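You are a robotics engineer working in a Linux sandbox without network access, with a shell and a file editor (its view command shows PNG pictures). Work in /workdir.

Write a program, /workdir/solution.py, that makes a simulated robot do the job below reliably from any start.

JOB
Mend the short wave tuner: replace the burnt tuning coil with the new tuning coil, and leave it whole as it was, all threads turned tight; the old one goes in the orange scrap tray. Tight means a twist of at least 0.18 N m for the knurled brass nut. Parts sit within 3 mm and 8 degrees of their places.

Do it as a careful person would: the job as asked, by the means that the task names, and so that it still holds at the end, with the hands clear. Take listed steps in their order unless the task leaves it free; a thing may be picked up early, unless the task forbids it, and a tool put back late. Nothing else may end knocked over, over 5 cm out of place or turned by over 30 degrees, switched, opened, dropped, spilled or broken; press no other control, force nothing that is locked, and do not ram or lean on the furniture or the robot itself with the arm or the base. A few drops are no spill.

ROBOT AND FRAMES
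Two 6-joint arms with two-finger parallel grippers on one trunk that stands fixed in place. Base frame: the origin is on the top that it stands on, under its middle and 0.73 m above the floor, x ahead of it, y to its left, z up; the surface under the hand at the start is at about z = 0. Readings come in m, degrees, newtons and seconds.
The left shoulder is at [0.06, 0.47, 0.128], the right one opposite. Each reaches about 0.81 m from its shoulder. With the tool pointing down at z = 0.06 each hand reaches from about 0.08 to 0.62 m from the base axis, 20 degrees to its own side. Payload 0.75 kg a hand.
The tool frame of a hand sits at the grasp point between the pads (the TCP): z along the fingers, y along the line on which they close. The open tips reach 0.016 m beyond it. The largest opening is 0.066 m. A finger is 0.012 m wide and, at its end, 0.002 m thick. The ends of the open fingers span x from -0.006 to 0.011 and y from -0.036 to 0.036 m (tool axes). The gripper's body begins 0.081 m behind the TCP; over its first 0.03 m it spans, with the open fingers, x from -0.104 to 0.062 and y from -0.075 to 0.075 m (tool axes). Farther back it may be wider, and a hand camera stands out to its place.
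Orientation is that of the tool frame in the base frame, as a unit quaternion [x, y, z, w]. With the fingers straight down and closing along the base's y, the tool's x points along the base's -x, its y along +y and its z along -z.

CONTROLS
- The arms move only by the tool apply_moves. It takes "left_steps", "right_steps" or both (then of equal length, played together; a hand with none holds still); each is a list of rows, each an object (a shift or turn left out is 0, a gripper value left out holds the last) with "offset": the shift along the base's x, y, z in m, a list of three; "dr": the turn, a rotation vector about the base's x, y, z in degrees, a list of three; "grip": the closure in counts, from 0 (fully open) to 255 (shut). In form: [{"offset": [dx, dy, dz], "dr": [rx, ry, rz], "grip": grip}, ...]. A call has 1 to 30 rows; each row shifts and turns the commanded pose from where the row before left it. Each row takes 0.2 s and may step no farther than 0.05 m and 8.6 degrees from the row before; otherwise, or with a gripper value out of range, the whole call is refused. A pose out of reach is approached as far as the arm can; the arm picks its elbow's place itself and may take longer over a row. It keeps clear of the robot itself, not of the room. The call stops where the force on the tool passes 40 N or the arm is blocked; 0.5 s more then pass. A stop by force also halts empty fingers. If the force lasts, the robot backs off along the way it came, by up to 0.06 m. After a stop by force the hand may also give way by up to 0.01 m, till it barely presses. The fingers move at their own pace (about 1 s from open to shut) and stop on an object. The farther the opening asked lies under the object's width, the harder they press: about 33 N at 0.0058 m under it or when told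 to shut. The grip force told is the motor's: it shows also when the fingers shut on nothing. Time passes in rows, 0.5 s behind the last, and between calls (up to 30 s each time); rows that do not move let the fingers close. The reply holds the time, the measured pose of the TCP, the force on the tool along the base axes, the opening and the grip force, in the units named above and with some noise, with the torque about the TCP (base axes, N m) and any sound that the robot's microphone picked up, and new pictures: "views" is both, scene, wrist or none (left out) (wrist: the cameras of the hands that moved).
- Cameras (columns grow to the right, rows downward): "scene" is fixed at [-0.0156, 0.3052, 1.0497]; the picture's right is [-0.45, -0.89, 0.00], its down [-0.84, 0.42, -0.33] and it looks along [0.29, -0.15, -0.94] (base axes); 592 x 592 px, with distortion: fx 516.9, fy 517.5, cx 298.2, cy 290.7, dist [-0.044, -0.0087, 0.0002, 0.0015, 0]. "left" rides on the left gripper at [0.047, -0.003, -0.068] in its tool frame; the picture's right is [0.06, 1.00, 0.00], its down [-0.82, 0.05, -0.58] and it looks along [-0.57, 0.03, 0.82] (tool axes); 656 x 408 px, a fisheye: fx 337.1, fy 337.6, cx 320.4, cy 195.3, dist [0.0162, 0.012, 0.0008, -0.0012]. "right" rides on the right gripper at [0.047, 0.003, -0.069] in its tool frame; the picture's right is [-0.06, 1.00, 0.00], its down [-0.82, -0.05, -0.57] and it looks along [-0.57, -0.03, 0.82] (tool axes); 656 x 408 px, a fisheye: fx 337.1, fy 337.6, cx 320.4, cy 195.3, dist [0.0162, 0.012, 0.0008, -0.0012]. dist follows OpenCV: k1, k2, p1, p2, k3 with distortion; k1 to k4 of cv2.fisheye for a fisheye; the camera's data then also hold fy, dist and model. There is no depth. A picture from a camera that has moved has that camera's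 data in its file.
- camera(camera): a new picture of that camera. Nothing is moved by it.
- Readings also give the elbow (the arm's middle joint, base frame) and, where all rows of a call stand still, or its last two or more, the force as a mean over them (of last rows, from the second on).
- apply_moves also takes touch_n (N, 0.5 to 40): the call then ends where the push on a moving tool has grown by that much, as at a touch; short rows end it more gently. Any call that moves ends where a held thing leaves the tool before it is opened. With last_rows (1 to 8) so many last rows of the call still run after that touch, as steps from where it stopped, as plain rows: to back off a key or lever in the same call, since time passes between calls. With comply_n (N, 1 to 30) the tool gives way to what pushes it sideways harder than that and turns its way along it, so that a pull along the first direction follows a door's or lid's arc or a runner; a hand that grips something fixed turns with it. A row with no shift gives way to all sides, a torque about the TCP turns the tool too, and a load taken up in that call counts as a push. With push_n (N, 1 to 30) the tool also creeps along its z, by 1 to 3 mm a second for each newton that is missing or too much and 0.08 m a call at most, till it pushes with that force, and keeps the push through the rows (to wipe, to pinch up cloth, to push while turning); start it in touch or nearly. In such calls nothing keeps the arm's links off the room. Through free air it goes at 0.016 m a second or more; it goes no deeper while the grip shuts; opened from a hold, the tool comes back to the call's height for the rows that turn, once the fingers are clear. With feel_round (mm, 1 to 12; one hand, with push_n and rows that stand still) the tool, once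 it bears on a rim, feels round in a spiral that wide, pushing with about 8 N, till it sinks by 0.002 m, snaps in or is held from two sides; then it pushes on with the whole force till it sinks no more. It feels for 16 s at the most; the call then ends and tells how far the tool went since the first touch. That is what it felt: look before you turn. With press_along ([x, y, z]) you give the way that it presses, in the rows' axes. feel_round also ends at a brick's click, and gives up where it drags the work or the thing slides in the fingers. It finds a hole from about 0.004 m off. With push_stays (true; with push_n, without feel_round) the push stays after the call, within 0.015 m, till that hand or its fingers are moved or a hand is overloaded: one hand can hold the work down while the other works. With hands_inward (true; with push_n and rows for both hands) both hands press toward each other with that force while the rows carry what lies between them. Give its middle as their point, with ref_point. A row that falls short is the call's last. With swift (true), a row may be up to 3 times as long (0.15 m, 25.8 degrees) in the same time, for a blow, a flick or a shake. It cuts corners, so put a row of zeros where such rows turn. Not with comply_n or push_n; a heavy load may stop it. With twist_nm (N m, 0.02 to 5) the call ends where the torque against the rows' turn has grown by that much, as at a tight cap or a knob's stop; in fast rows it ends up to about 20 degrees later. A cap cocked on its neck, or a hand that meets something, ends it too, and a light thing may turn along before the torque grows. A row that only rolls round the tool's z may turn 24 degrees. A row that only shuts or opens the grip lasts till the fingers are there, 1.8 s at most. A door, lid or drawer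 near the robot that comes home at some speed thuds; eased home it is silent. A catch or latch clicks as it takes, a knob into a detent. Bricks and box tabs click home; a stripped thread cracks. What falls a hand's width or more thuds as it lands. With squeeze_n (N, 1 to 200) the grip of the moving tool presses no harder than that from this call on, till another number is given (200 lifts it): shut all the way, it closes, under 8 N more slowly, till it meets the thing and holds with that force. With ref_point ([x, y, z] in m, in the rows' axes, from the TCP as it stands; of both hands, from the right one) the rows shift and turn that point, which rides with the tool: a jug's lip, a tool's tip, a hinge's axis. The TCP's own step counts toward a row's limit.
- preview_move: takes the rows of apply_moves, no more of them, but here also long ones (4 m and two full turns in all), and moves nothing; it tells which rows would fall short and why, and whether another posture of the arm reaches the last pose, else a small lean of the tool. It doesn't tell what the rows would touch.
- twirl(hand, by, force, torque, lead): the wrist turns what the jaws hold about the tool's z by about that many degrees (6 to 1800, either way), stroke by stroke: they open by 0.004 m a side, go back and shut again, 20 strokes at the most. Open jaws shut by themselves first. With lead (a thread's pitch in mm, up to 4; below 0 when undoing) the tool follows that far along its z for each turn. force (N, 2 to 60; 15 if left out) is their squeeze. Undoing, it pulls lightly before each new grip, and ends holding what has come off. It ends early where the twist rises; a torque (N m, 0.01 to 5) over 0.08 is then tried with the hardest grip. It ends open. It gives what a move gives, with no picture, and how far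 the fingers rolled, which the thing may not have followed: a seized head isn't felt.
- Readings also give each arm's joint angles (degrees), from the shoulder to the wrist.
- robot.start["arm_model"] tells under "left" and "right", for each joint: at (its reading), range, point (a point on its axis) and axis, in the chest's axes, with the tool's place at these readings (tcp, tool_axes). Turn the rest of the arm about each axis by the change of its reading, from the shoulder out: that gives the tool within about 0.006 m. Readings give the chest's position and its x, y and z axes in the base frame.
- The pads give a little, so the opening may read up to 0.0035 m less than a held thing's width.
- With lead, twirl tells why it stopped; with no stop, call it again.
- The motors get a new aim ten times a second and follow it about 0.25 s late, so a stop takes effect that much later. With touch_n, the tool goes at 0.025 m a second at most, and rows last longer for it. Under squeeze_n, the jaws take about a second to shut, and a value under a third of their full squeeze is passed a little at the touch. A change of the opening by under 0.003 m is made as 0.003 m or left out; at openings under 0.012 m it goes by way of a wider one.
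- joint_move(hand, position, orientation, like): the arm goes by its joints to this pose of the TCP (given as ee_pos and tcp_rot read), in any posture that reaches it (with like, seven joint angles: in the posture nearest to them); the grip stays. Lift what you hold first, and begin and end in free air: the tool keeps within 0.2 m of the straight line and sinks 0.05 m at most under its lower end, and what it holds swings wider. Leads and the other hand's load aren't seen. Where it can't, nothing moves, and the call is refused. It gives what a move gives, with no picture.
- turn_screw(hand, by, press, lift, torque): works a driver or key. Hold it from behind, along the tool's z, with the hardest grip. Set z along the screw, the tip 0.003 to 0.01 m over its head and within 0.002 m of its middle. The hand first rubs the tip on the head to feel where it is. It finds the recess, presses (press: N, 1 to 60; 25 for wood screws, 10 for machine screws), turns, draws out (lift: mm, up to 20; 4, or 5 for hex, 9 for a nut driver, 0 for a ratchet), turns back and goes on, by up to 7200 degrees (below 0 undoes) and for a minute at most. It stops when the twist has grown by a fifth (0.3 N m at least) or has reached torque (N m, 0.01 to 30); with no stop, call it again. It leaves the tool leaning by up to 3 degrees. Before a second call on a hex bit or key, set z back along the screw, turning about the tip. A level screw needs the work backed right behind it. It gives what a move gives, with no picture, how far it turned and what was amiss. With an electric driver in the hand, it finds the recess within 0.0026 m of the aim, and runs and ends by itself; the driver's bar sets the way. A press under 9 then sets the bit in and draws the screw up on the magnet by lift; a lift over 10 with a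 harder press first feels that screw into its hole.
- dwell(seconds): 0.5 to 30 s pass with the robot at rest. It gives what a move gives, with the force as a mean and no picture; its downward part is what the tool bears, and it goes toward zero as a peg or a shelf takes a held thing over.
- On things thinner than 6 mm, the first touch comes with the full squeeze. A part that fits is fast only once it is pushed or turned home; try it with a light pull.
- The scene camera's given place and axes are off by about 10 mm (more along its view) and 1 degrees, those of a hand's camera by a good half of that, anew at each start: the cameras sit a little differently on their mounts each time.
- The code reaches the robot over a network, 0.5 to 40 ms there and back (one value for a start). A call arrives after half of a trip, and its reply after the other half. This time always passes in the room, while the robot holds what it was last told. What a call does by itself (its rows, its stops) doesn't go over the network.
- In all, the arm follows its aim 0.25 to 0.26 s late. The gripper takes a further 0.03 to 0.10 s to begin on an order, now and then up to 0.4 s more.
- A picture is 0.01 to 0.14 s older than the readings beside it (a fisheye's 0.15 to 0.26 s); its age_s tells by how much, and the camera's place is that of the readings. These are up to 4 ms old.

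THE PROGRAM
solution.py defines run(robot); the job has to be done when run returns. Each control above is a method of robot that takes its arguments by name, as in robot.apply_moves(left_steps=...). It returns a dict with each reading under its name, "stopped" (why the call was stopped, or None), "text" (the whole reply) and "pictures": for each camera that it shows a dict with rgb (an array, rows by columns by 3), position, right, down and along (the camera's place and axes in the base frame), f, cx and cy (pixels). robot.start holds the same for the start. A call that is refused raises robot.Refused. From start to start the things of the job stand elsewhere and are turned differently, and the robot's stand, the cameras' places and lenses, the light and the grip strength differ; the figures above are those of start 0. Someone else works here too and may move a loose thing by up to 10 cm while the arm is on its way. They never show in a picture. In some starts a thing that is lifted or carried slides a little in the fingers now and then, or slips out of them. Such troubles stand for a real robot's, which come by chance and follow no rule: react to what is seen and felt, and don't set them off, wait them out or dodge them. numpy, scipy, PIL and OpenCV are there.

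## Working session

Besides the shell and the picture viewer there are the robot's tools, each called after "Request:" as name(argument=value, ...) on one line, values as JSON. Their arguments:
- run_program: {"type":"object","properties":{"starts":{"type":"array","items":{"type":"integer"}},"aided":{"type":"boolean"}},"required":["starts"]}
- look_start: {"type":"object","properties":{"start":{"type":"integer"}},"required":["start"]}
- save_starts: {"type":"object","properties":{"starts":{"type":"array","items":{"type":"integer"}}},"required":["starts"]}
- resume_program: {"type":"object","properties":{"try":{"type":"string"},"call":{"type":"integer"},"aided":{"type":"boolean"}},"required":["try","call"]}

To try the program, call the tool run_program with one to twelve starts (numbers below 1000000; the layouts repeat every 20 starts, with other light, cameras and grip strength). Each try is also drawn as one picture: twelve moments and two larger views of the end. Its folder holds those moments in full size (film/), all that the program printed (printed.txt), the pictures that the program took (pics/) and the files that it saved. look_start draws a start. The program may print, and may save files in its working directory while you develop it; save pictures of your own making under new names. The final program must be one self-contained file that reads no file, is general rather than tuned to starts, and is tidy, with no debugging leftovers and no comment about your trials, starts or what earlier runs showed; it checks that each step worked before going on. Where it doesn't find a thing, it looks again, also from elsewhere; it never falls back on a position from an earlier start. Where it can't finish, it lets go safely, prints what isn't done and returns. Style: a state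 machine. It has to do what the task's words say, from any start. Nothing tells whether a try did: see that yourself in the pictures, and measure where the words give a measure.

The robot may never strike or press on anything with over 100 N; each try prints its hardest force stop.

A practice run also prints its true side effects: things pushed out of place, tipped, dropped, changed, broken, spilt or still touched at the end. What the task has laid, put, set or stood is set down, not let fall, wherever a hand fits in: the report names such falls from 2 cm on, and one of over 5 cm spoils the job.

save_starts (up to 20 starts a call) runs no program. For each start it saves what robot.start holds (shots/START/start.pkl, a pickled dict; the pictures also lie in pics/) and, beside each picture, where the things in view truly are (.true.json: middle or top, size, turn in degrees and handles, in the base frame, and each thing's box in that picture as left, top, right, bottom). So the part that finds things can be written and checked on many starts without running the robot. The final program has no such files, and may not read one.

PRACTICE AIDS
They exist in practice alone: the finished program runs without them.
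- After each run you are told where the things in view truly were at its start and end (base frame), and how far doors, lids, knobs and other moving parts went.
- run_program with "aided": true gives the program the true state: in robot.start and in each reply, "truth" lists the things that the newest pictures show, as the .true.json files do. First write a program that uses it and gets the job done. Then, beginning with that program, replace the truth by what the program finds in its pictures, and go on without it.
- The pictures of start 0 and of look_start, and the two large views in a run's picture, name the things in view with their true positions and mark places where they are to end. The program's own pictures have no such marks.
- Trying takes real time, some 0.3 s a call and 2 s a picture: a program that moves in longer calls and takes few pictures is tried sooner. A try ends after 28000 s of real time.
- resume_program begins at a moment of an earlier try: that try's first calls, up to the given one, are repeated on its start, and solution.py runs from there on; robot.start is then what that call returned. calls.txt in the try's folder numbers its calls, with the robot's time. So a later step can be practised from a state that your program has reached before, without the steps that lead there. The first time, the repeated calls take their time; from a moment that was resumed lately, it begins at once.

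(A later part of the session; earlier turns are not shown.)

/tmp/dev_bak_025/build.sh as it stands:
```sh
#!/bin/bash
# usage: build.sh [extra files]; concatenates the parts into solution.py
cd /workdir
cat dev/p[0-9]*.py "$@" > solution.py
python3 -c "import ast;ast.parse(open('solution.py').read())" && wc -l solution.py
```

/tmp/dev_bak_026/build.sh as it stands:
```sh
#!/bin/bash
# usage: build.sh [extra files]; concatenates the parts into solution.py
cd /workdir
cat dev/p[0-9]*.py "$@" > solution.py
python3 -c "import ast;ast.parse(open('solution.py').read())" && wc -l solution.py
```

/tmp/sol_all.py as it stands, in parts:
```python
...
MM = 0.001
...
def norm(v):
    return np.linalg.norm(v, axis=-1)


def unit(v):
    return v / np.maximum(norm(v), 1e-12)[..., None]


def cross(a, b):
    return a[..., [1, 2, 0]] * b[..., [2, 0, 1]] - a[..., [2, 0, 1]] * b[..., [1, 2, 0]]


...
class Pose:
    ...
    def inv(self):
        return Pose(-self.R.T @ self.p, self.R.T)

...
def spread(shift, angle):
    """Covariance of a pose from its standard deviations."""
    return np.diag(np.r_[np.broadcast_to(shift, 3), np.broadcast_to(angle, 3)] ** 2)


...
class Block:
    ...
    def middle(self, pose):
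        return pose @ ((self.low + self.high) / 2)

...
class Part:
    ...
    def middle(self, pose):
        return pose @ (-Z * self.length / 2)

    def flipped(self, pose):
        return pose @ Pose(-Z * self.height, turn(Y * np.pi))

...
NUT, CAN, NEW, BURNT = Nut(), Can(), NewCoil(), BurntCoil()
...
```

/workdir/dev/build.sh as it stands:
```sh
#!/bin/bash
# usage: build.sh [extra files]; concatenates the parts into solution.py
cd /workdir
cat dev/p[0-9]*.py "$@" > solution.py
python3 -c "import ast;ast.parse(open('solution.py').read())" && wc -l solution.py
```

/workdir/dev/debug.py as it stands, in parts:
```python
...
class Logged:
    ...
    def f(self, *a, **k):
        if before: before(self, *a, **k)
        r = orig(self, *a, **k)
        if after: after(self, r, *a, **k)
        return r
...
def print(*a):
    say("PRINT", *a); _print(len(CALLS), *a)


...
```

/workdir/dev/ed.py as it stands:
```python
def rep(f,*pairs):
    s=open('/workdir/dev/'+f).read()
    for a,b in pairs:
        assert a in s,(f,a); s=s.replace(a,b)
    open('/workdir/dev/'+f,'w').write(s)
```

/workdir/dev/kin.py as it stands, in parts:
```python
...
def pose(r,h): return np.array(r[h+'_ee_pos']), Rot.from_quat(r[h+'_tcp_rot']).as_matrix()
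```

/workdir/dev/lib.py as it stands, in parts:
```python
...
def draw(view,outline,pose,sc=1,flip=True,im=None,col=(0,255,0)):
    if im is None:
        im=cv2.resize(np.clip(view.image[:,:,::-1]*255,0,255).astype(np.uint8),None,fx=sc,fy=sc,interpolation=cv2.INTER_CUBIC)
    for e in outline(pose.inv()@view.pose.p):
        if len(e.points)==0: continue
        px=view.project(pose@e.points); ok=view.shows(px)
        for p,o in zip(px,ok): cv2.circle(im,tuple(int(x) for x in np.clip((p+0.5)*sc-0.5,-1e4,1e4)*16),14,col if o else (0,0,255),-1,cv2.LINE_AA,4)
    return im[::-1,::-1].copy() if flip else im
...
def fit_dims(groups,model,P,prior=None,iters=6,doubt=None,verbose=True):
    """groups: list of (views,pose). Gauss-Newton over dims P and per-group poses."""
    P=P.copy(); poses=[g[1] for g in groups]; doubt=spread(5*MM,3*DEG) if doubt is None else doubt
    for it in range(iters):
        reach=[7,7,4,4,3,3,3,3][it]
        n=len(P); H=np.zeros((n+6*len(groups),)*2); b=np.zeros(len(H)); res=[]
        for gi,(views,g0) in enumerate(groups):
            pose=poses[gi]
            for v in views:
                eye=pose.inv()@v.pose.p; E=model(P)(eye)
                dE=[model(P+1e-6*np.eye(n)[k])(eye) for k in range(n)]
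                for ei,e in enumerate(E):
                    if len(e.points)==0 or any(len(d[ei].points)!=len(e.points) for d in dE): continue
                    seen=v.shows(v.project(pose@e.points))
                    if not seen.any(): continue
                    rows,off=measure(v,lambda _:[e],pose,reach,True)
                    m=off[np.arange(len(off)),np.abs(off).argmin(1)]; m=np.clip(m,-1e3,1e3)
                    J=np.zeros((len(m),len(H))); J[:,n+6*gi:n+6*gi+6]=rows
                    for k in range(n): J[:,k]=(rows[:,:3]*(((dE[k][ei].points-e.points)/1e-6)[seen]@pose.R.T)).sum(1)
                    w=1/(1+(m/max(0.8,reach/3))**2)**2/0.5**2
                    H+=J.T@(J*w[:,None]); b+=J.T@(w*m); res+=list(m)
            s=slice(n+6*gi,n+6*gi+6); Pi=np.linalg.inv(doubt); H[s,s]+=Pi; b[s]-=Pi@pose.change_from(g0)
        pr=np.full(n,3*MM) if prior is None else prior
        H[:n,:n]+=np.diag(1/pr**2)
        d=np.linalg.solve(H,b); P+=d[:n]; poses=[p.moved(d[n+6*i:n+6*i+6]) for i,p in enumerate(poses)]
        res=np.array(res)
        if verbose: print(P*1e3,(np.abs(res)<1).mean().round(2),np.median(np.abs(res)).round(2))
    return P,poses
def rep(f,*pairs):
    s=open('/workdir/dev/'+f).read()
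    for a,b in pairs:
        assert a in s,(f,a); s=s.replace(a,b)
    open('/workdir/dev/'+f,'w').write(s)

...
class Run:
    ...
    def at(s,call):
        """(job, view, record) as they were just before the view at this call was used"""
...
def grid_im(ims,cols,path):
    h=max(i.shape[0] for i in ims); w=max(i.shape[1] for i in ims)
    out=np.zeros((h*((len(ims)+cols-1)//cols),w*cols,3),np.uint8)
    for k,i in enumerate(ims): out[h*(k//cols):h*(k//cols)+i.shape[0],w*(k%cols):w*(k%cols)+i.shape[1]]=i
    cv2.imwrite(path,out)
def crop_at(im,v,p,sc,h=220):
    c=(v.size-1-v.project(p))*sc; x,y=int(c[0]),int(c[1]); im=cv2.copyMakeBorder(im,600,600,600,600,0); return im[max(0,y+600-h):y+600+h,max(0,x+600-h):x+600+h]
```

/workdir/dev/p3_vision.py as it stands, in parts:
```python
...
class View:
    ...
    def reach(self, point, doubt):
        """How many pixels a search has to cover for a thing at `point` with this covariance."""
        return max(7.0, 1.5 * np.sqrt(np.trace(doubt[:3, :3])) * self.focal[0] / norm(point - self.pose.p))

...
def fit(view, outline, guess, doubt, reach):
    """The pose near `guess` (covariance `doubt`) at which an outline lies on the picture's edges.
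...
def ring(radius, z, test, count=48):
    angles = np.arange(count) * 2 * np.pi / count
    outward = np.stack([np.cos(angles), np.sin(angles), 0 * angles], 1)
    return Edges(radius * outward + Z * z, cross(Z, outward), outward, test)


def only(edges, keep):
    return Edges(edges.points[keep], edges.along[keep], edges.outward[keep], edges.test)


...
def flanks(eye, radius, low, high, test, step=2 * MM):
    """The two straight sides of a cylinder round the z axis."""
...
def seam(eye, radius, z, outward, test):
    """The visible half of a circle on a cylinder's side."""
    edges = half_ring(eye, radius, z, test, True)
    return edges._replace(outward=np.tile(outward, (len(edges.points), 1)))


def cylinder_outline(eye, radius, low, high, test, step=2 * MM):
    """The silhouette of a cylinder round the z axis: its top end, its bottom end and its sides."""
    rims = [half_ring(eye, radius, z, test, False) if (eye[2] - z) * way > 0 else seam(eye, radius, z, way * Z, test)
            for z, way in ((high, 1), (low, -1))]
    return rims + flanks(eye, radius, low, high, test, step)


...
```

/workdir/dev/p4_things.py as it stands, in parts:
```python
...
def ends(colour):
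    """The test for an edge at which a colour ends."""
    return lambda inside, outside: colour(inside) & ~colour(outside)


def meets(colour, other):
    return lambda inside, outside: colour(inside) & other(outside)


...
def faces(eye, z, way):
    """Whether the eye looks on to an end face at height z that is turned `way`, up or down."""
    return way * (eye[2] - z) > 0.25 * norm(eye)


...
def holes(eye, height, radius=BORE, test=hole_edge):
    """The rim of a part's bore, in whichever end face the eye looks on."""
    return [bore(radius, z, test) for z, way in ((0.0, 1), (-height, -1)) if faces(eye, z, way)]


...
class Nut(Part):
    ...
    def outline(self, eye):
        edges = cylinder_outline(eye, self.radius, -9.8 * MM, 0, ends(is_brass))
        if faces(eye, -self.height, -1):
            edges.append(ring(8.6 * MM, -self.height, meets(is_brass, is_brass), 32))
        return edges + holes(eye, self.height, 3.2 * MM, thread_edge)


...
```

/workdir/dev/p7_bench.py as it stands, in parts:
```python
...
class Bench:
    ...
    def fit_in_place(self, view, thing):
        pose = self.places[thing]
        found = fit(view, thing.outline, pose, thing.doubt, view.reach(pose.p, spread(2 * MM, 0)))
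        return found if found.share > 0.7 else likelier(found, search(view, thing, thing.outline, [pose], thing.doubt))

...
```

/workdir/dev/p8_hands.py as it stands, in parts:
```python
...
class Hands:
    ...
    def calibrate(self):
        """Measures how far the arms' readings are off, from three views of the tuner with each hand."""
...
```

```bash
cd /workdir/dev; cat t_see.py t_all.py; ./L 026_start34 425 500 170
```

```text
"""t_see.py RUN part call... : replays see() and draws the result"""
from t_show import *
import lib
r=Run(sys.argv[1]); part=PARTS[sys.argv[2]]; ims=[]
for c in map(int,sys.argv[3:]):
    job,v,rec=r.at(c); b=job.bench; b.survey.covariance*=0.02; b.board=np.array([[b.tuner.p[0]-.145,-.5],[.53,.6]])
    F=[]; pl=lib.plausible; lib.plausible=lambda f:(F.append(f),pl(f))[1]
    p=b.see(v,part); lib.plausible=pl
    im=show(v,part.outline if F[-1].pose else (lambda e:[]),F[-1].pose or Pose(),0.8)
    cv2.putText(im,f"{rec['call']} {F[-1].found}/{F[-1].share:.2f} {p is not None}",(5,20),0,0.7,(0,0,255),2); ims.append(im)
grid_im(ims,3,'/tmp/a.png')
from t_plan import *
for s in [int(x) for x in sys.argv[1:]]:
    J=setup(s); b=J.bench; t0=time.time(); o=f'{s} y{b.tuner.p[1]:.2f} '
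    b.board[:]=[[b.tuner.p[0]-.143,b.tuner.p[1]-.4],[.53,b.tuner.p[1]+.48]]
    p=J.plan(NUT); o+='nut '+show(J,NUT,p,J.standing_room(NUT)); b.note(NUT,J.best_spin(p.arm,NUT,p.grasp,J.standing_room(NUT))[1])
    p=J.plan(CAN,J.standing_room(CAN)); o+=' | can '+show(J,CAN,p,J.standing_room(CAN)); b.note(CAN,J.best_spin(p.arm,CAN,p.grasp,J.standing_room(CAN))[1])
    o+=f' {(b.tuner.inv()@b.places[CAN].p)[:2]}'
    h,pose,p=J.plan_unplugging(); o+=f' | pull {show(J,BURNT,p)} hold s{strain_of(h,[pose+Z*5*MM,backed(pose,BURNT)],0,b.solids()):.1f}'
    b.on_rod[BURNT]=.126
    if TRAY in b.places: p=J.plan(BURNT,J.scrap_places()); o+=' | scrap '+show(J,BURNT,p,J.scrap_places())
    b.forget(BURNT)
    if NEW in b.places:
        T=[b.tuner+Z*NEW.loose]; p=J.plan(NEW,T); o+=f' | new h{heading(b.places[NEW].axis)/DEG:.0f} '+show(J,NEW,p,T).split(' q')[0]
        if p is None: p=J.plan(NEW,J.lying_room(NEW)); o+=' relay '+show(J,NEW,p,J.lying_room(NEW)).split(' q')[0]
    b.forget(NEW); b.on_rod[NEW]=.126; o+=' | plug '+show(J,NEW,J.plan(NEW)); b.on_rod[NEW]=.118
    T=[b.tuner+Z*CAN.loose]; o+=' | can '+show(J,CAN,J.plan(CAN,T),T)
    print(o,f't{time.time()-t0:.0f}',flush=True)
 427   hold True 3 68/0.76 change [-0.2 -0.2 -1.1  0.3 -3.3  0.3] err [-4.9  4.7 -1.2] tilt 87/87
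 431   feel -10.8 False 3 l w 25.1 up 5.4 tw -0.05 load [-105.7  128.2   22.6]
 431 lowered -0.0 l w 25.1 up 5.4 tw -0.05 load [-105.7  128.2   22.6]
 432   exert [0. 0. 0.] l w 25.1 up -1.0 tw 0.03 load [-105.6  128.3   22.6]
 434 STATE lay_on_nut
 438   see coil stand 29/1.00 [331.5 345.5  -0. ]  
 438   see nut 29/0.56 [228.3 190.   23.8]  err [-6.9  2.4  2. ] tilt 92/90
 441   see nut 72/1.00 [229.9 190.3  22.6]  err [-5.2  2.6  0.7] tilt 91/90
 441 plan nut ('left', 55, array([ 40.9,  -0.3, 144.9,  76.4,  30. ,  30.2]))
 445   see nut 25/0.48 [223.3 180.7  25.3]  err [-5.1  4.   2.5] tilt 83/90
 445 PRINT Trouble in putting the nut on the rod: the nut is not where it was
 445 STATE recover
 445 STATE lay_on_nut
 450   see coil stand 31/1.00 [331.6 345.6   0. ]  
 450   see nut 31/0.60 [223.2 181.7  25.2]  err [-5.5  5.3  2.6] tilt 85/90
 453   see nut 73/1.00 [229.9 190.4  22.6]  err [-5.2  2.7  0.8] tilt 92/90
 453 plan nut ('left', 55, array([ 40.1,   0.1, 144.9,  77.4,  31.1,  28.9]))
 457   see nut 20/0.38 None  
 457 PRINT Trouble in putting the nut on the rod: the nut is not where it was
 457 STATE recover
 457 STATE lay_on_nut
 462   see coil stand 28/0.97 [331.6 345.5  -0. ]  
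 462   see nut 32/0.62 [228.4 189.8  23.5]  err [-6.9  2.2  1.9] tilt 93/90
 465   see nut 72/1.00 [229.8 189.9  22.6]  err [-5.3  2.2  0.7] tilt 91/90
 465 plan nut ('left', 55, array([ 40.8,  -0.2, 144.7,  76.3,  30.2,  30.6]))
 469   see nut 26/0.50 [223.4 180.9  25.3]  err [-5.1  4.3  2.5] tilt 83/90
 469 PRINT Trouble in putting the nut on the rod: the nut is not where it was
 469 STATE recover
 469 STATE lay_on_nut
 474   see coil stand 30/1.00 [331.6 345.4   0. ]  
 474   see nut 41/0.82 [224.1 183.7  26. ]  err [-4.7  7.3  3.6] tilt 86/90
 477   see nut 73/1.00 [230.2 190.6  22.6]  err [-4.8  2.9  0.8] tilt 92/90
 477 plan nut ('left', 55, array([ 40.5,  -0.2, 145.1,  77.4,  30.3,  30. ]))
 481   see nut 24/0.46 [223.3 180.8  26. ]  err [-5.1  4.1  3. ] tilt 81/90
 481 PRINT Trouble in putting the nut on the rod: the nut is not where it was
 481 STATE recover
 481 STATE lay_on_nut
 486   see coil stand 30/1.00 [331.9 345.6   0. ]  
 486   see nut 39/0.75 [223.9 183.2  26.3]  err [-4.8  6.7  3.1] tilt 79/90
 489   see nut 72/1.00 [230.3 190.8  22.6]  err [-4.9  3.1  0.9] tilt 93/90
 489 plan nut ('left', -62, array([  44.6,   -3. ,  144.1,   65.1,   24.7, -134.6]))
 493   see nut 71/0.99 [230.5 191.2  22.6]  err [-4.7  3.5  0.7] tilt 91/90
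 496   settle 2 [-0.1 -0.4 -0.  -1.   0.8  0. ]
 497 gripped l w 25.3 up 0.7 tw -0.00 load [-108.3  129.2   22.9]
```

```bash
cd /workdir/dev; cat t_show.py; cat > /tmp/t34.py <<'EOF'
import sys; sys.path.insert(0,'/workdir/dev')
from t_show import *
import lib
r=Run('026_start34'); ims=[]
for c in (438,441,445,457,474,493):
    job,v,rec=r.at(c); b=job.bench
    p=b.places[NUT]; f=b.fit_in_place(v,NUT)
    fl=NUT.flipped(f.pose); o=fit(v,NUT.outline,fl,NUT.doubt,v.reach(fl.p,spread(2*MM,0)))
    print(c,f.found,round(f.share,2),'flip',o.found,round(o.share,2),'eye',(f.pose.inv()@v.pose.p)*1e3)
    im=draw(v,NUT.outline,f.pose,5); ims.append(crop_at(im,v,NUT.middle(p),5,200))
grid_im(ims,3,'/tmp/a.png')
EOF
python3 /tmp/t34.py
```

```text
from lib import *
def show(view,outline,pose,sc=2):
    im=cv2.resize(np.clip(view.image[:,:,::-1]*255,0,255).astype(np.uint8),None,fx=sc,fy=sc,interpolation=cv2.INTER_CUBIC)
    for e in outline(pose.inv()@view.pose.p):
        if len(e.points)==0: continue
        px=view.project(pose@e.points); ok=view.shows(px)
        _,off=measure(view,lambda _:[e],pose,3,True); good=np.zeros(len(px),bool); good[ok]=np.abs(off).min(1)<1.5
        for p,o,g in zip(px,ok,good): cv2.circle(im,tuple(int(x) for x in np.clip((p+0.5)*sc-0.5,-1e4,1e4)*16),24,(0,255,0) if g else (0,0,255) if o else (255,0,0),-1,cv2.LINE_AA,4)
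    return im[::-1,::-1].copy()
if __name__=='__main__':
    r=Run(sys.argv[1]); ims=[]
    for c in map(int,sys.argv[2:]):
        job,v,rec=r.at(c); ok=job.bench.see_hold(v); v.uncover(); p=load_pose(v.arm)
        im=show(v,v.arm.held.part.held_outline,p,1.8)
        cr=crop_at(im,v,v.arm.held.part.middle(p),1.8,260).copy(); cv2.putText(cr,f"{rec['call']} {ok}",(5,20),0,0.7,(0,0,255),2); ims.append(cr)
    grid_im(ims,3,'/tmp/a.png')
438 29 0.56 flip 30 0.58 eye [-188.96   53.63   23.2 ]
441 72 1.0 flip 53 0.5 eye [-137.05    9.71  112.71]
445 21 0.4 flip 25 0.48 eye [-116.28   35.93   14.18]
457 20 0.38 flip 20 0.38 eye [-115.52   32.26   20.35]
474 41 0.82 flip 40 0.8 eye [188.99  57.15 -24.52]
493 71 0.99 flip 53 0.51 eye [-80.16  30.6   85.64]
```

View /tmp/a.png

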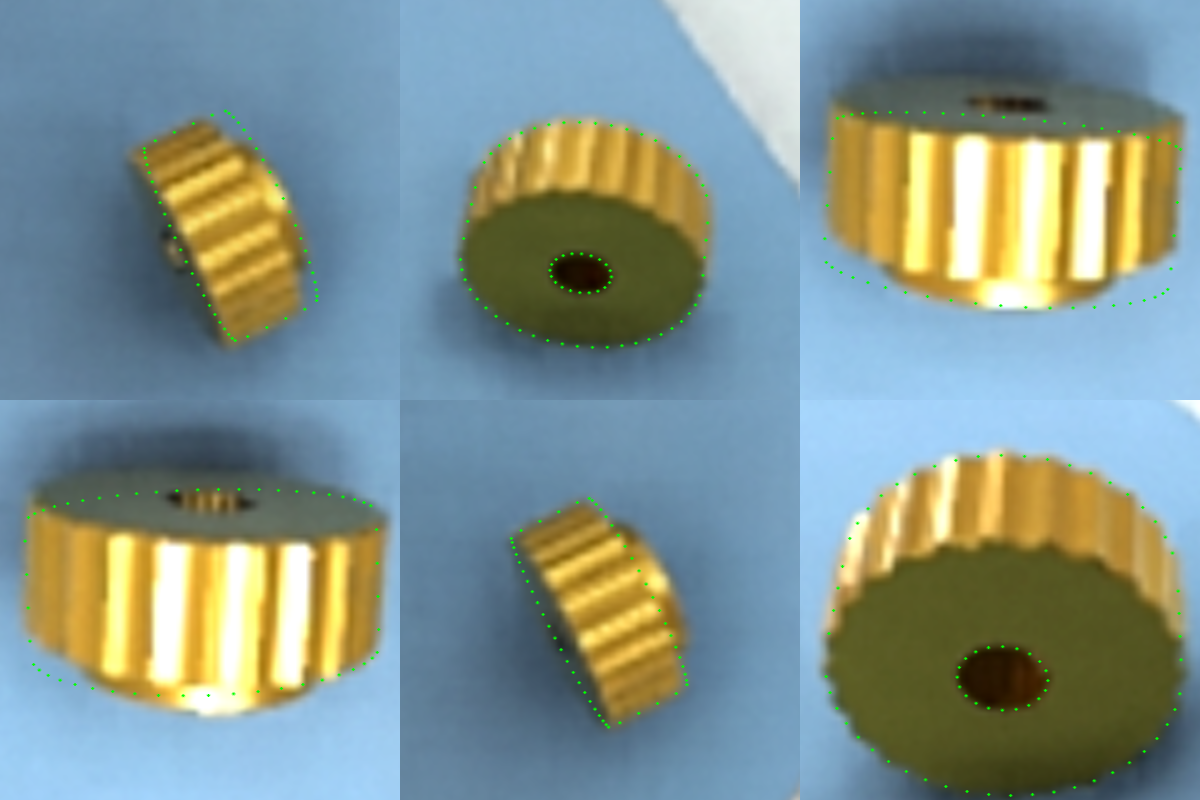

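```bash
cd /workdir/dev; sed -i 's/pose,3,True)/pose,3)/; s/pose,reach,True)/pose,reach)/' t_show.py lib.py; cat > /tmp/e2.py <<'EOF'
from ed import rep
rep('p4_things.py',
("""        edges = cylinder_outline(eye, self.radius, -9.8 * MM, 0, ends(is_brass))
        if faces(eye, -self.height, -1):
            edges.append(ring(8.6 * MM, -self.height, meets(is_brass, is_brass), 32))
        return edges + holes(eye, self.height, 3.2 * MM, thread_edge)
""","""        \"\"\"A knurled head on a narrower collar.  Seen from the side, its faces mirror the board and lose their colour.\"\"\"
        head, collar, test = 9.8 * MM, 8.6 * MM, ends(is_brass)
        if abs(eye[2] + head / 2) < 0.37 * norm(eye):
            rim = seam(eye, self.radius, -head, -Z, test)
            return [seam(eye, self.radius, 0, Z, test), only(rim, np.abs(rim.points @ unit(cross(Z, eye))) > collar),
                    seam(eye, collar, -self.height, -Z, test), *flanks(eye, self.radius, -head, 0, test)]
        edges = cylinder_outline(eye, self.radius, -head, 0, test)
        if eye[2] < 0:
            edges.append(ring(collar, -self.height, meets(is_brass, is_brass), 32))
        return edges + holes(eye, self.height, 3.2 * MM, thread_edge)
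"""))
EOF
PYTHONPATH=. python3 /tmp/e2.py; sed -i 's/(438,441,445,457,474,493)/(438,450,445,457,474,481)/' /tmp/t34.py; python3 /tmp/t34.py; cat t_reg.py
```

```text
438 56 0.93 flip 32 0.53 eye [-187.24   52.43   35.23]
450 32 0.53 flip 57 0.95 eye [192.49  56.42 -13.81]
445 56 0.93 flip 29 0.51 eye [-113.46   33.83   25.43]
457 51 0.89 flip 20 0.34 eye [-110.61   34.38   26.45]
474 35 0.58 flip 58 0.97 eye [193.    58.99 -15.43]
481 54 0.9 flip 23 0.4 eye [-112.76   34.05   26.79]
"""replay all see/hold of given runs; print only anomalies"""
from lib import *
import lib,re
TRUE={NUT:"knurled brass nut",CAN:"screening can",NEW:"new tuning coil",BURNT:"burnt tuning coil",TRAY:"orange scrap tray",TUNER:"tuner case",STAND:""}
L=[]; _pl=plausible
def pl(f): L.append(f); return _pl(f)
lib.plausible=pl; _cv=convincing; lib.convincing=lambda f:(L.append(f),_cv(f))[1]
RAT=[]
def rwr(view,part,found):
    flipped = part.flipped(found.pose)
    other = fit(view, part.outline, flipped, part.doubt, view.reach(flipped.p, spread(2 * MM, 0)))
    RAT.append(merit(other)/merit(found))
    return other if merit(other) > 1.12 * merit(found) else found
if len(sys.argv)>1 and sys.argv[1]=='-r': Bench.right_way_round=staticmethod(rwr); sys.argv.pop(1)
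stats={}
for run in sys.argv[1:]:
    r=Run(run); todo={}
    for l in open(f'/workdir/runs/{run}/log.txt'):
        m=re.match(r' *(\d+) +(tuner|hold|see (?:nut|can|new coil|burnt coil))( .*)',l)
        if m and 0<int(m[1])<1300: todo.setdefault(int(m[1]),[]).append((m[2],m[3]))
    for c,what in todo.items():
        job,v,rec=r.at(c); b=job.bench; b.survey.covariance*=0.02; b.board=np.array([[b.tuner.p[0]-.145,-.5],[.53,.5]])
        tt=[t for t in rec['truth'] or [] if t['name']=='tuner case']
        off=(b.tuner@np.array([0,.04,0])-tt[0]['centre'])*[1,1,0] if tt else np.zeros(3)
        for w,old in what:
            if w=='tuner': b.see_tuner(v); continue
            RAT.clear()
            if w=='hold': t=v.arm.held.part; p=load_pose(v.arm) if b.see_hold(v) else None; p=p and load_pose(v.arm)
            else: t=PARTS[w[4:]]; p=b.see(v,t)
            tr=[x for x in rec['truth'] or [] if x['name']==TRUE[t] and 'centre' in x]
            key=(w[:4],t.name,'rod' if t in b.on_rod else '')
            if p is None or not tr:
                if tr and 'None' not in old and 'False' not in old: print(run,c,w,t.name,'LOST',L[-1].found,round(L[-1].share,2))
                continue
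            e=(t.middle(p)-tr[0]['centre']-off)*1e3; dt=np.arccos(np.clip(p.axis[2],-1,1))/DEG-tr[0]['tilt']
            stats.setdefault(key,[]).append((norm(e),abs(dt),L[-1].share,RAT[0] if RAT else 0))
            if (abs(dt)>9 or norm(e[:2])>5 or (RAT and RAT[0]>1.05)) and t is not BURNT: print(run,c,w,t.name,e.round(1),round(dt),L[-1].found,round(L[-1].share,2),np.round(RAT,2),'dist',norm(p.p-v.pose.p).round(2))
for k,s in sorted(stats.items()): s=np.array(s); print(k,len(s),'med',np.median(s,0).round(2),'min share',s[:,2].min().round(2))
```

```bash
cd /workdir/dev; (timeout 550 python3 t_reg.py 026_start34 024_start13 025_start14 > /tmp/r1.txt 2>&1 &) ; timeout 550 python3 t_reg.py 024_start17 025_start19 026_start5 > /tmp/r2.txt 2>&1; sleep 20; cat /tmp/r1.txt /tmp/r2.txt
```

```text
025_start19 398 see can can [3.1 7.5 4.3] -11 87 0.66 [] dist 0.27
025_start19 412 hold can [0.2 0.9 1.9] -179 45 0.44 [] dist 0.06
025_start19 415 hold can [ 0.  -1.2 -0.5] -180 52 0.51 [] dist 0.06
025_start19 445 see can can LOST 29 0.26
025_start19 457 see can can [38.3 70.6  1.8] 1 34 0.5 [] dist 0.19
025_start19 460 see can can LOST 43 0.3
025_start19 645 hold nut [-0.  -2.6 -1. ] 12 39 0.71 [] dist 0.08
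('hold', 'burnt coil', '') 6 med [1.99 0.64 0.69 0.  ] min share 0.53
('hold', 'can', '') 23 med [2.27 0.34 0.87 0.  ] min share 0.44
('hold', 'new coil', '') 15 med [0.91 0.5  0.7  0.  ] min share 0.58
('hold', 'nut', '') 33 med [1.57 0.84 0.84 0.  ] min share 0.65
('see ', 'burnt coil', '') 16 med [4.07 0.87 0.76 0.  ] min share 0.4
('see ', 'burnt coil', 'rod') 12 med [1.19 1.71 0.83 0.  ] min share 0.49
('see ', 'can', '') 29 med [1.84 0.54 0.8  0.  ] min share 0.45
('see ', 'can', 'rod') 9 med [0.98 0.16 0.72 0.  ] min share 0.69
('see ', 'new coil', '') 9 med [1.56 0.2  0.93 0.  ] min share 0.81
('see ', 'new coil', 'rod') 9 med [0.87 1.12 0.59 0.  ] min share 0.54
('see ', 'nut', '') 94 med [2.18 1.2  0.93 0.  ] min share 0.56
('see ', 'nut', 'rod') 52 med [0.61 0.67 0.89 0.  ] min share 0.79
```

```bash
sleep 60; cat /tmp/r1.txt; cd /workdir/dev; ./L 025_start19 385 470 150 | grep -v "settle\|exert"
```

```text
025_start14 423 see can can LOST 0 0.0
025_start14 426 see can can [-24.6 -73.   29.1] -98 53 0.47 [] dist 0.21
025_start14 429 see can can [-28.8 -99.7  32.7] -95 34 0.5 [] dist 0.21
025_start14 436 see can can LOST 26 0.23
025_start14 441 see can can [  10.2 -212.     1.6] -176 58 0.41 [] dist 0.21
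025_start14 452 see can can [  22.7 -199.1    4.1] -176 55 0.39 [] dist 0.26
025_start14 455 see can can [  31.9 -171.     1.2] -3 58 0.52 [] dist 0.2
025_start14 461 see can can LOST 17 0.12
025_start14 468 see can can LOST 34 0.31
025_start14 471 see can can LOST 27 0.25
025_start14 477 see can can LOST 9 0.07
025_start14 480 see can can LOST 25 0.32
025_start14 497 see can can LOST 8 0.06
025_start14 504 see can can LOST 28 0.2
025_start14 509 see can can [   9.5 -208.2    3.2] -173 52 0.38 [] dist 0.2
025_start14 512 see can can LOST 48 0.35
025_start14 583 see nut nut LOST 0 0.0
025_start14 614 see nut nut [ 155.8 -218.9    0.6] 0 40 0.65 [] dist 0.38
025_start14 635 see nut nut LOST 0 0.0
025_start14 649 see nut nut LOST 0 0.0
025_start14 664 see nut nut LOST 0 0.0
025_start14 677 see nut nut LOST 0 0.0
025_start14 688 see nut nut LOST 0 0.0
025_start14 700 see nut nut LOST 0 0.0
025_start14 724 see nut nut LOST 0 0.0
025_start14 736 see nut nut LOST 0 0.0
025_start14 751 see nut nut LOST 0 0.0
025_start14 762 see nut nut LOST 0 0.0
025_start14 773 see nut nut LOST 0 0.0
025_start14 782 see nut nut LOST 0 0.0
025_start14 797 see nut nut LOST 0 0.0
025_start14 814 see nut nut LOST 0 0.0
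025_start14 835 see nut nut LOST 0 0.0
('hold', 'burnt coil', '') 4 med [2.45 1.19 0.88 0.  ] min share 0.64
('hold', 'can', '') 21 med [2.23 0.46 0.86 0.  ] min share 0.5
('hold', 'new coil', '') 15 med [1.36 0.69 0.69 0.  ] min share 0.62
('hold', 'nut', '') 19 med [1.45 0.7  0.96 0.  ] min share 0.73
('see ', 'burnt coil', '') 20 med [6.5  1.86 0.73 0.  ] min share 0.56
('see ', 'burnt coil', 'rod') 12 med [1.73 2.34 0.81 0.  ] min share 0.6
('see ', 'can', '') 35 med [2.53 0.48 0.76 0.  ] min share 0.39
('see ', 'can', 'rod') 9 med [1.97 0.28 0.7  0.  ] min share 0.38
('see ', 'new coil', '') 11 med [1.4  0.14 0.84 0.  ] min share 0.79
('see ', 'new coil', 'rod') 9 med [1.63 0.81 0.62 0.  ] min share 0.56
('see ', 'nut', '') 38 med [1.86 1.47 0.93 0.  ] min share 0.59
('see ', 'nut', 'rod') 52 med [0.92 0.82 0.88 0.  ] min share 0.76
 386   feel -10.6 False 2 r w 51.8 up 4.6 tw 0.01 load [ -99.9 -126.4   12.4]
 386 lowered 2.4 r w 51.8 up 4.6 tw 0.01 load [ -99.9 -126.4   12.4]
 392   see nut 71/0.99 [ 162.6 -170.5   13.2]  err [ 3.7  1.4 -0.3] tilt 1/0
 392   see scrap tray 58/0.67 [ 351.4 -330.4    0. ]  err [6.4 0.6 0. ] tilt 0/0
 392   see burnt coil 67/0.69 [ 353.2 -305.5   26.7]  err [ 7.7 -0.5 -2.8] tilt 91/90
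 392   see can 0/0.00 None  
 395   see nut 72/1.00 [ 161.9 -170.1   13.3]  err [ 3.   1.8 -0.2] tilt 2/0
 395   see can 68/0.53 [ 249.1 -216.    83.8]  err [2.  3.6 2. ] tilt 5/180
 395 STATE put_on_can
 398   see scrap tray 73/0.78 [ 351.3 -330.1    0. ]  err [6.3 0.9 0. ] tilt 0/0
 398   see burnt coil 77/0.80 [ 353.3 -305.5   26. ]  err [ 8.1 -0.4 -3.5] tilt 91/90
 398   see nut 51/0.71 [ 162.7 -170.6   13.2]  err [ 3.8  1.4 -0.3] tilt 1/0
 398   see can 73/0.58 [ 250.2 -215.8   84.2]  err [4.9 4.7 2.4] tilt 6/180
 398 plan can ('right', 0, array([ 51.4,  -2.2, 125. ,   4.5,  53.3, -30.6]))
 401   see can 79/0.63 [ 250.1 -216.6   83.4]  err [4.1 0.7 1.4] tilt 1/180
 406 gripped r w 51.8 up -0.2 tw 0.02 load [ -99.  -125.4   83.4]
 409   feel 7.0 True 3 r w 51.8 up -1.1 tw 0.01 load [ -97.9 -123.2   90.2]
 412   hold True 9 45/0.49 change [0. 0. 0. 0. 0. 0.] err [4.4 0.7 1.9] tilt 1/180
 415   hold True 8 52/0.57 change [ 0.3  0.1 -0.3  0.1  1.  -0. ] err [ 4.3 -1.4 -0.5] tilt 0/180
 415   tuner True 1 95/0.99 rod moved in view [ 0.5 -0.6 -1.3] err [ 4.8 -0.5  0. ] tilt 0/0
 419   hold False 9 13/0.14 change [0. 0. 0. 0. 0. 0.] err [-12.9 -24.2 -24.4] tilt 3/120
 419 PRINT Trouble in putting the can back: the can does not hang as it should
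 419 STATE recover
 425   feel 7.0 True 6 r w 51.8 up 0.1 tw -0.04 load [  2.5   2.8 166.8]
 428   hold False 9 8/0.09 change [0. 0. 0. 0. 0. 0.] err [-12.8 -23.4 -25.1] tilt 4/121
 432   hold False 9 5/0.05 change [0. 0. 0. 0. 0. 0.] err [-13.7 -24.5 -22.7] tilt 1/119
 432   see scrap tray 43/0.91 [ 350.9 -329.6    0. ]  err [5.9 1.4 0. ] tilt 0/0
 432   see burnt coil 23/0.40 [ 355.7 -356.8   29.1]  err [10.4  8.2 -1.7] tilt 88/90
 432   see nut 73/1.00 [ 163.  -171.4   13.8]  err [4.1 0.5 0.3] tilt 2/0
 436   feel -9.0 True 3 r w 51.8 up 0.1 tw -0.04 load [-102.1 -126.2   76. ]
 436 lowered -6.0 r w 51.8 up 0.1 tw -0.04 load [-102.1 -126.2   76. ]
 439 STATE put_on_can
 442   see scrap tray 74/0.79 [ 352.2 -329.5    0. ]  err [7.2 1.5 0. ] tilt 0/0
 442   see burnt coil 72/0.75 [ 353.1 -356.8   28.5]  err [ 8.5  8.2 -2.2] tilt 89/90
 442   see nut 65/0.90 [ 162.9 -170.2   13.3]  err [ 4.   1.7 -0.2] tilt 1/0
 442   see can 29/0.22 None  
 445   see nut 72/1.00 [ 163.2 -170.3   13.4]  err [ 4.3  1.5 -0.1] tilt 2/0
 445   see can 42/0.60 [ 291.4 -103.    38.2]  err [44.4 87.2  1. ] tilt 90/90
 448   see can 39/0.30 None  
 453   see can 34/0.26 None  
 453 plan can None
 453 plan can None
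 453 plan can None
 453 plan can None
 453 PRINT Trouble in putting the can back: no hand can take the can where it is
 453 STATE recover
 453 STATE put_on_can
 457   see can 34/0.50 [ 290.1 -120.1   38. ]  err [43.1 70.1  1.8] tilt 91/90
 460   see can 43/0.78 [ 266.3 -218.6   38.3]  err [ 5.4 -0.2  1.4] tilt 90/90
 460 plan can ('right', -62, array([ 49.6,  -4.4, 139.9,   5.3,  17.7,  -2. ]))
 463   see can 52/0.40 [ 265.3 -218.6   40.6]  err [ 4.3 -0.1  3.9] tilt 90/90
 469 gripped r w 52.6 up -0.2 tw 0.00 load [ -85.4 -126.4   41.6]
```

```bash
cd /workdir
dev/build.sh dev/debug.py
```

```text
2255 solution.py
```

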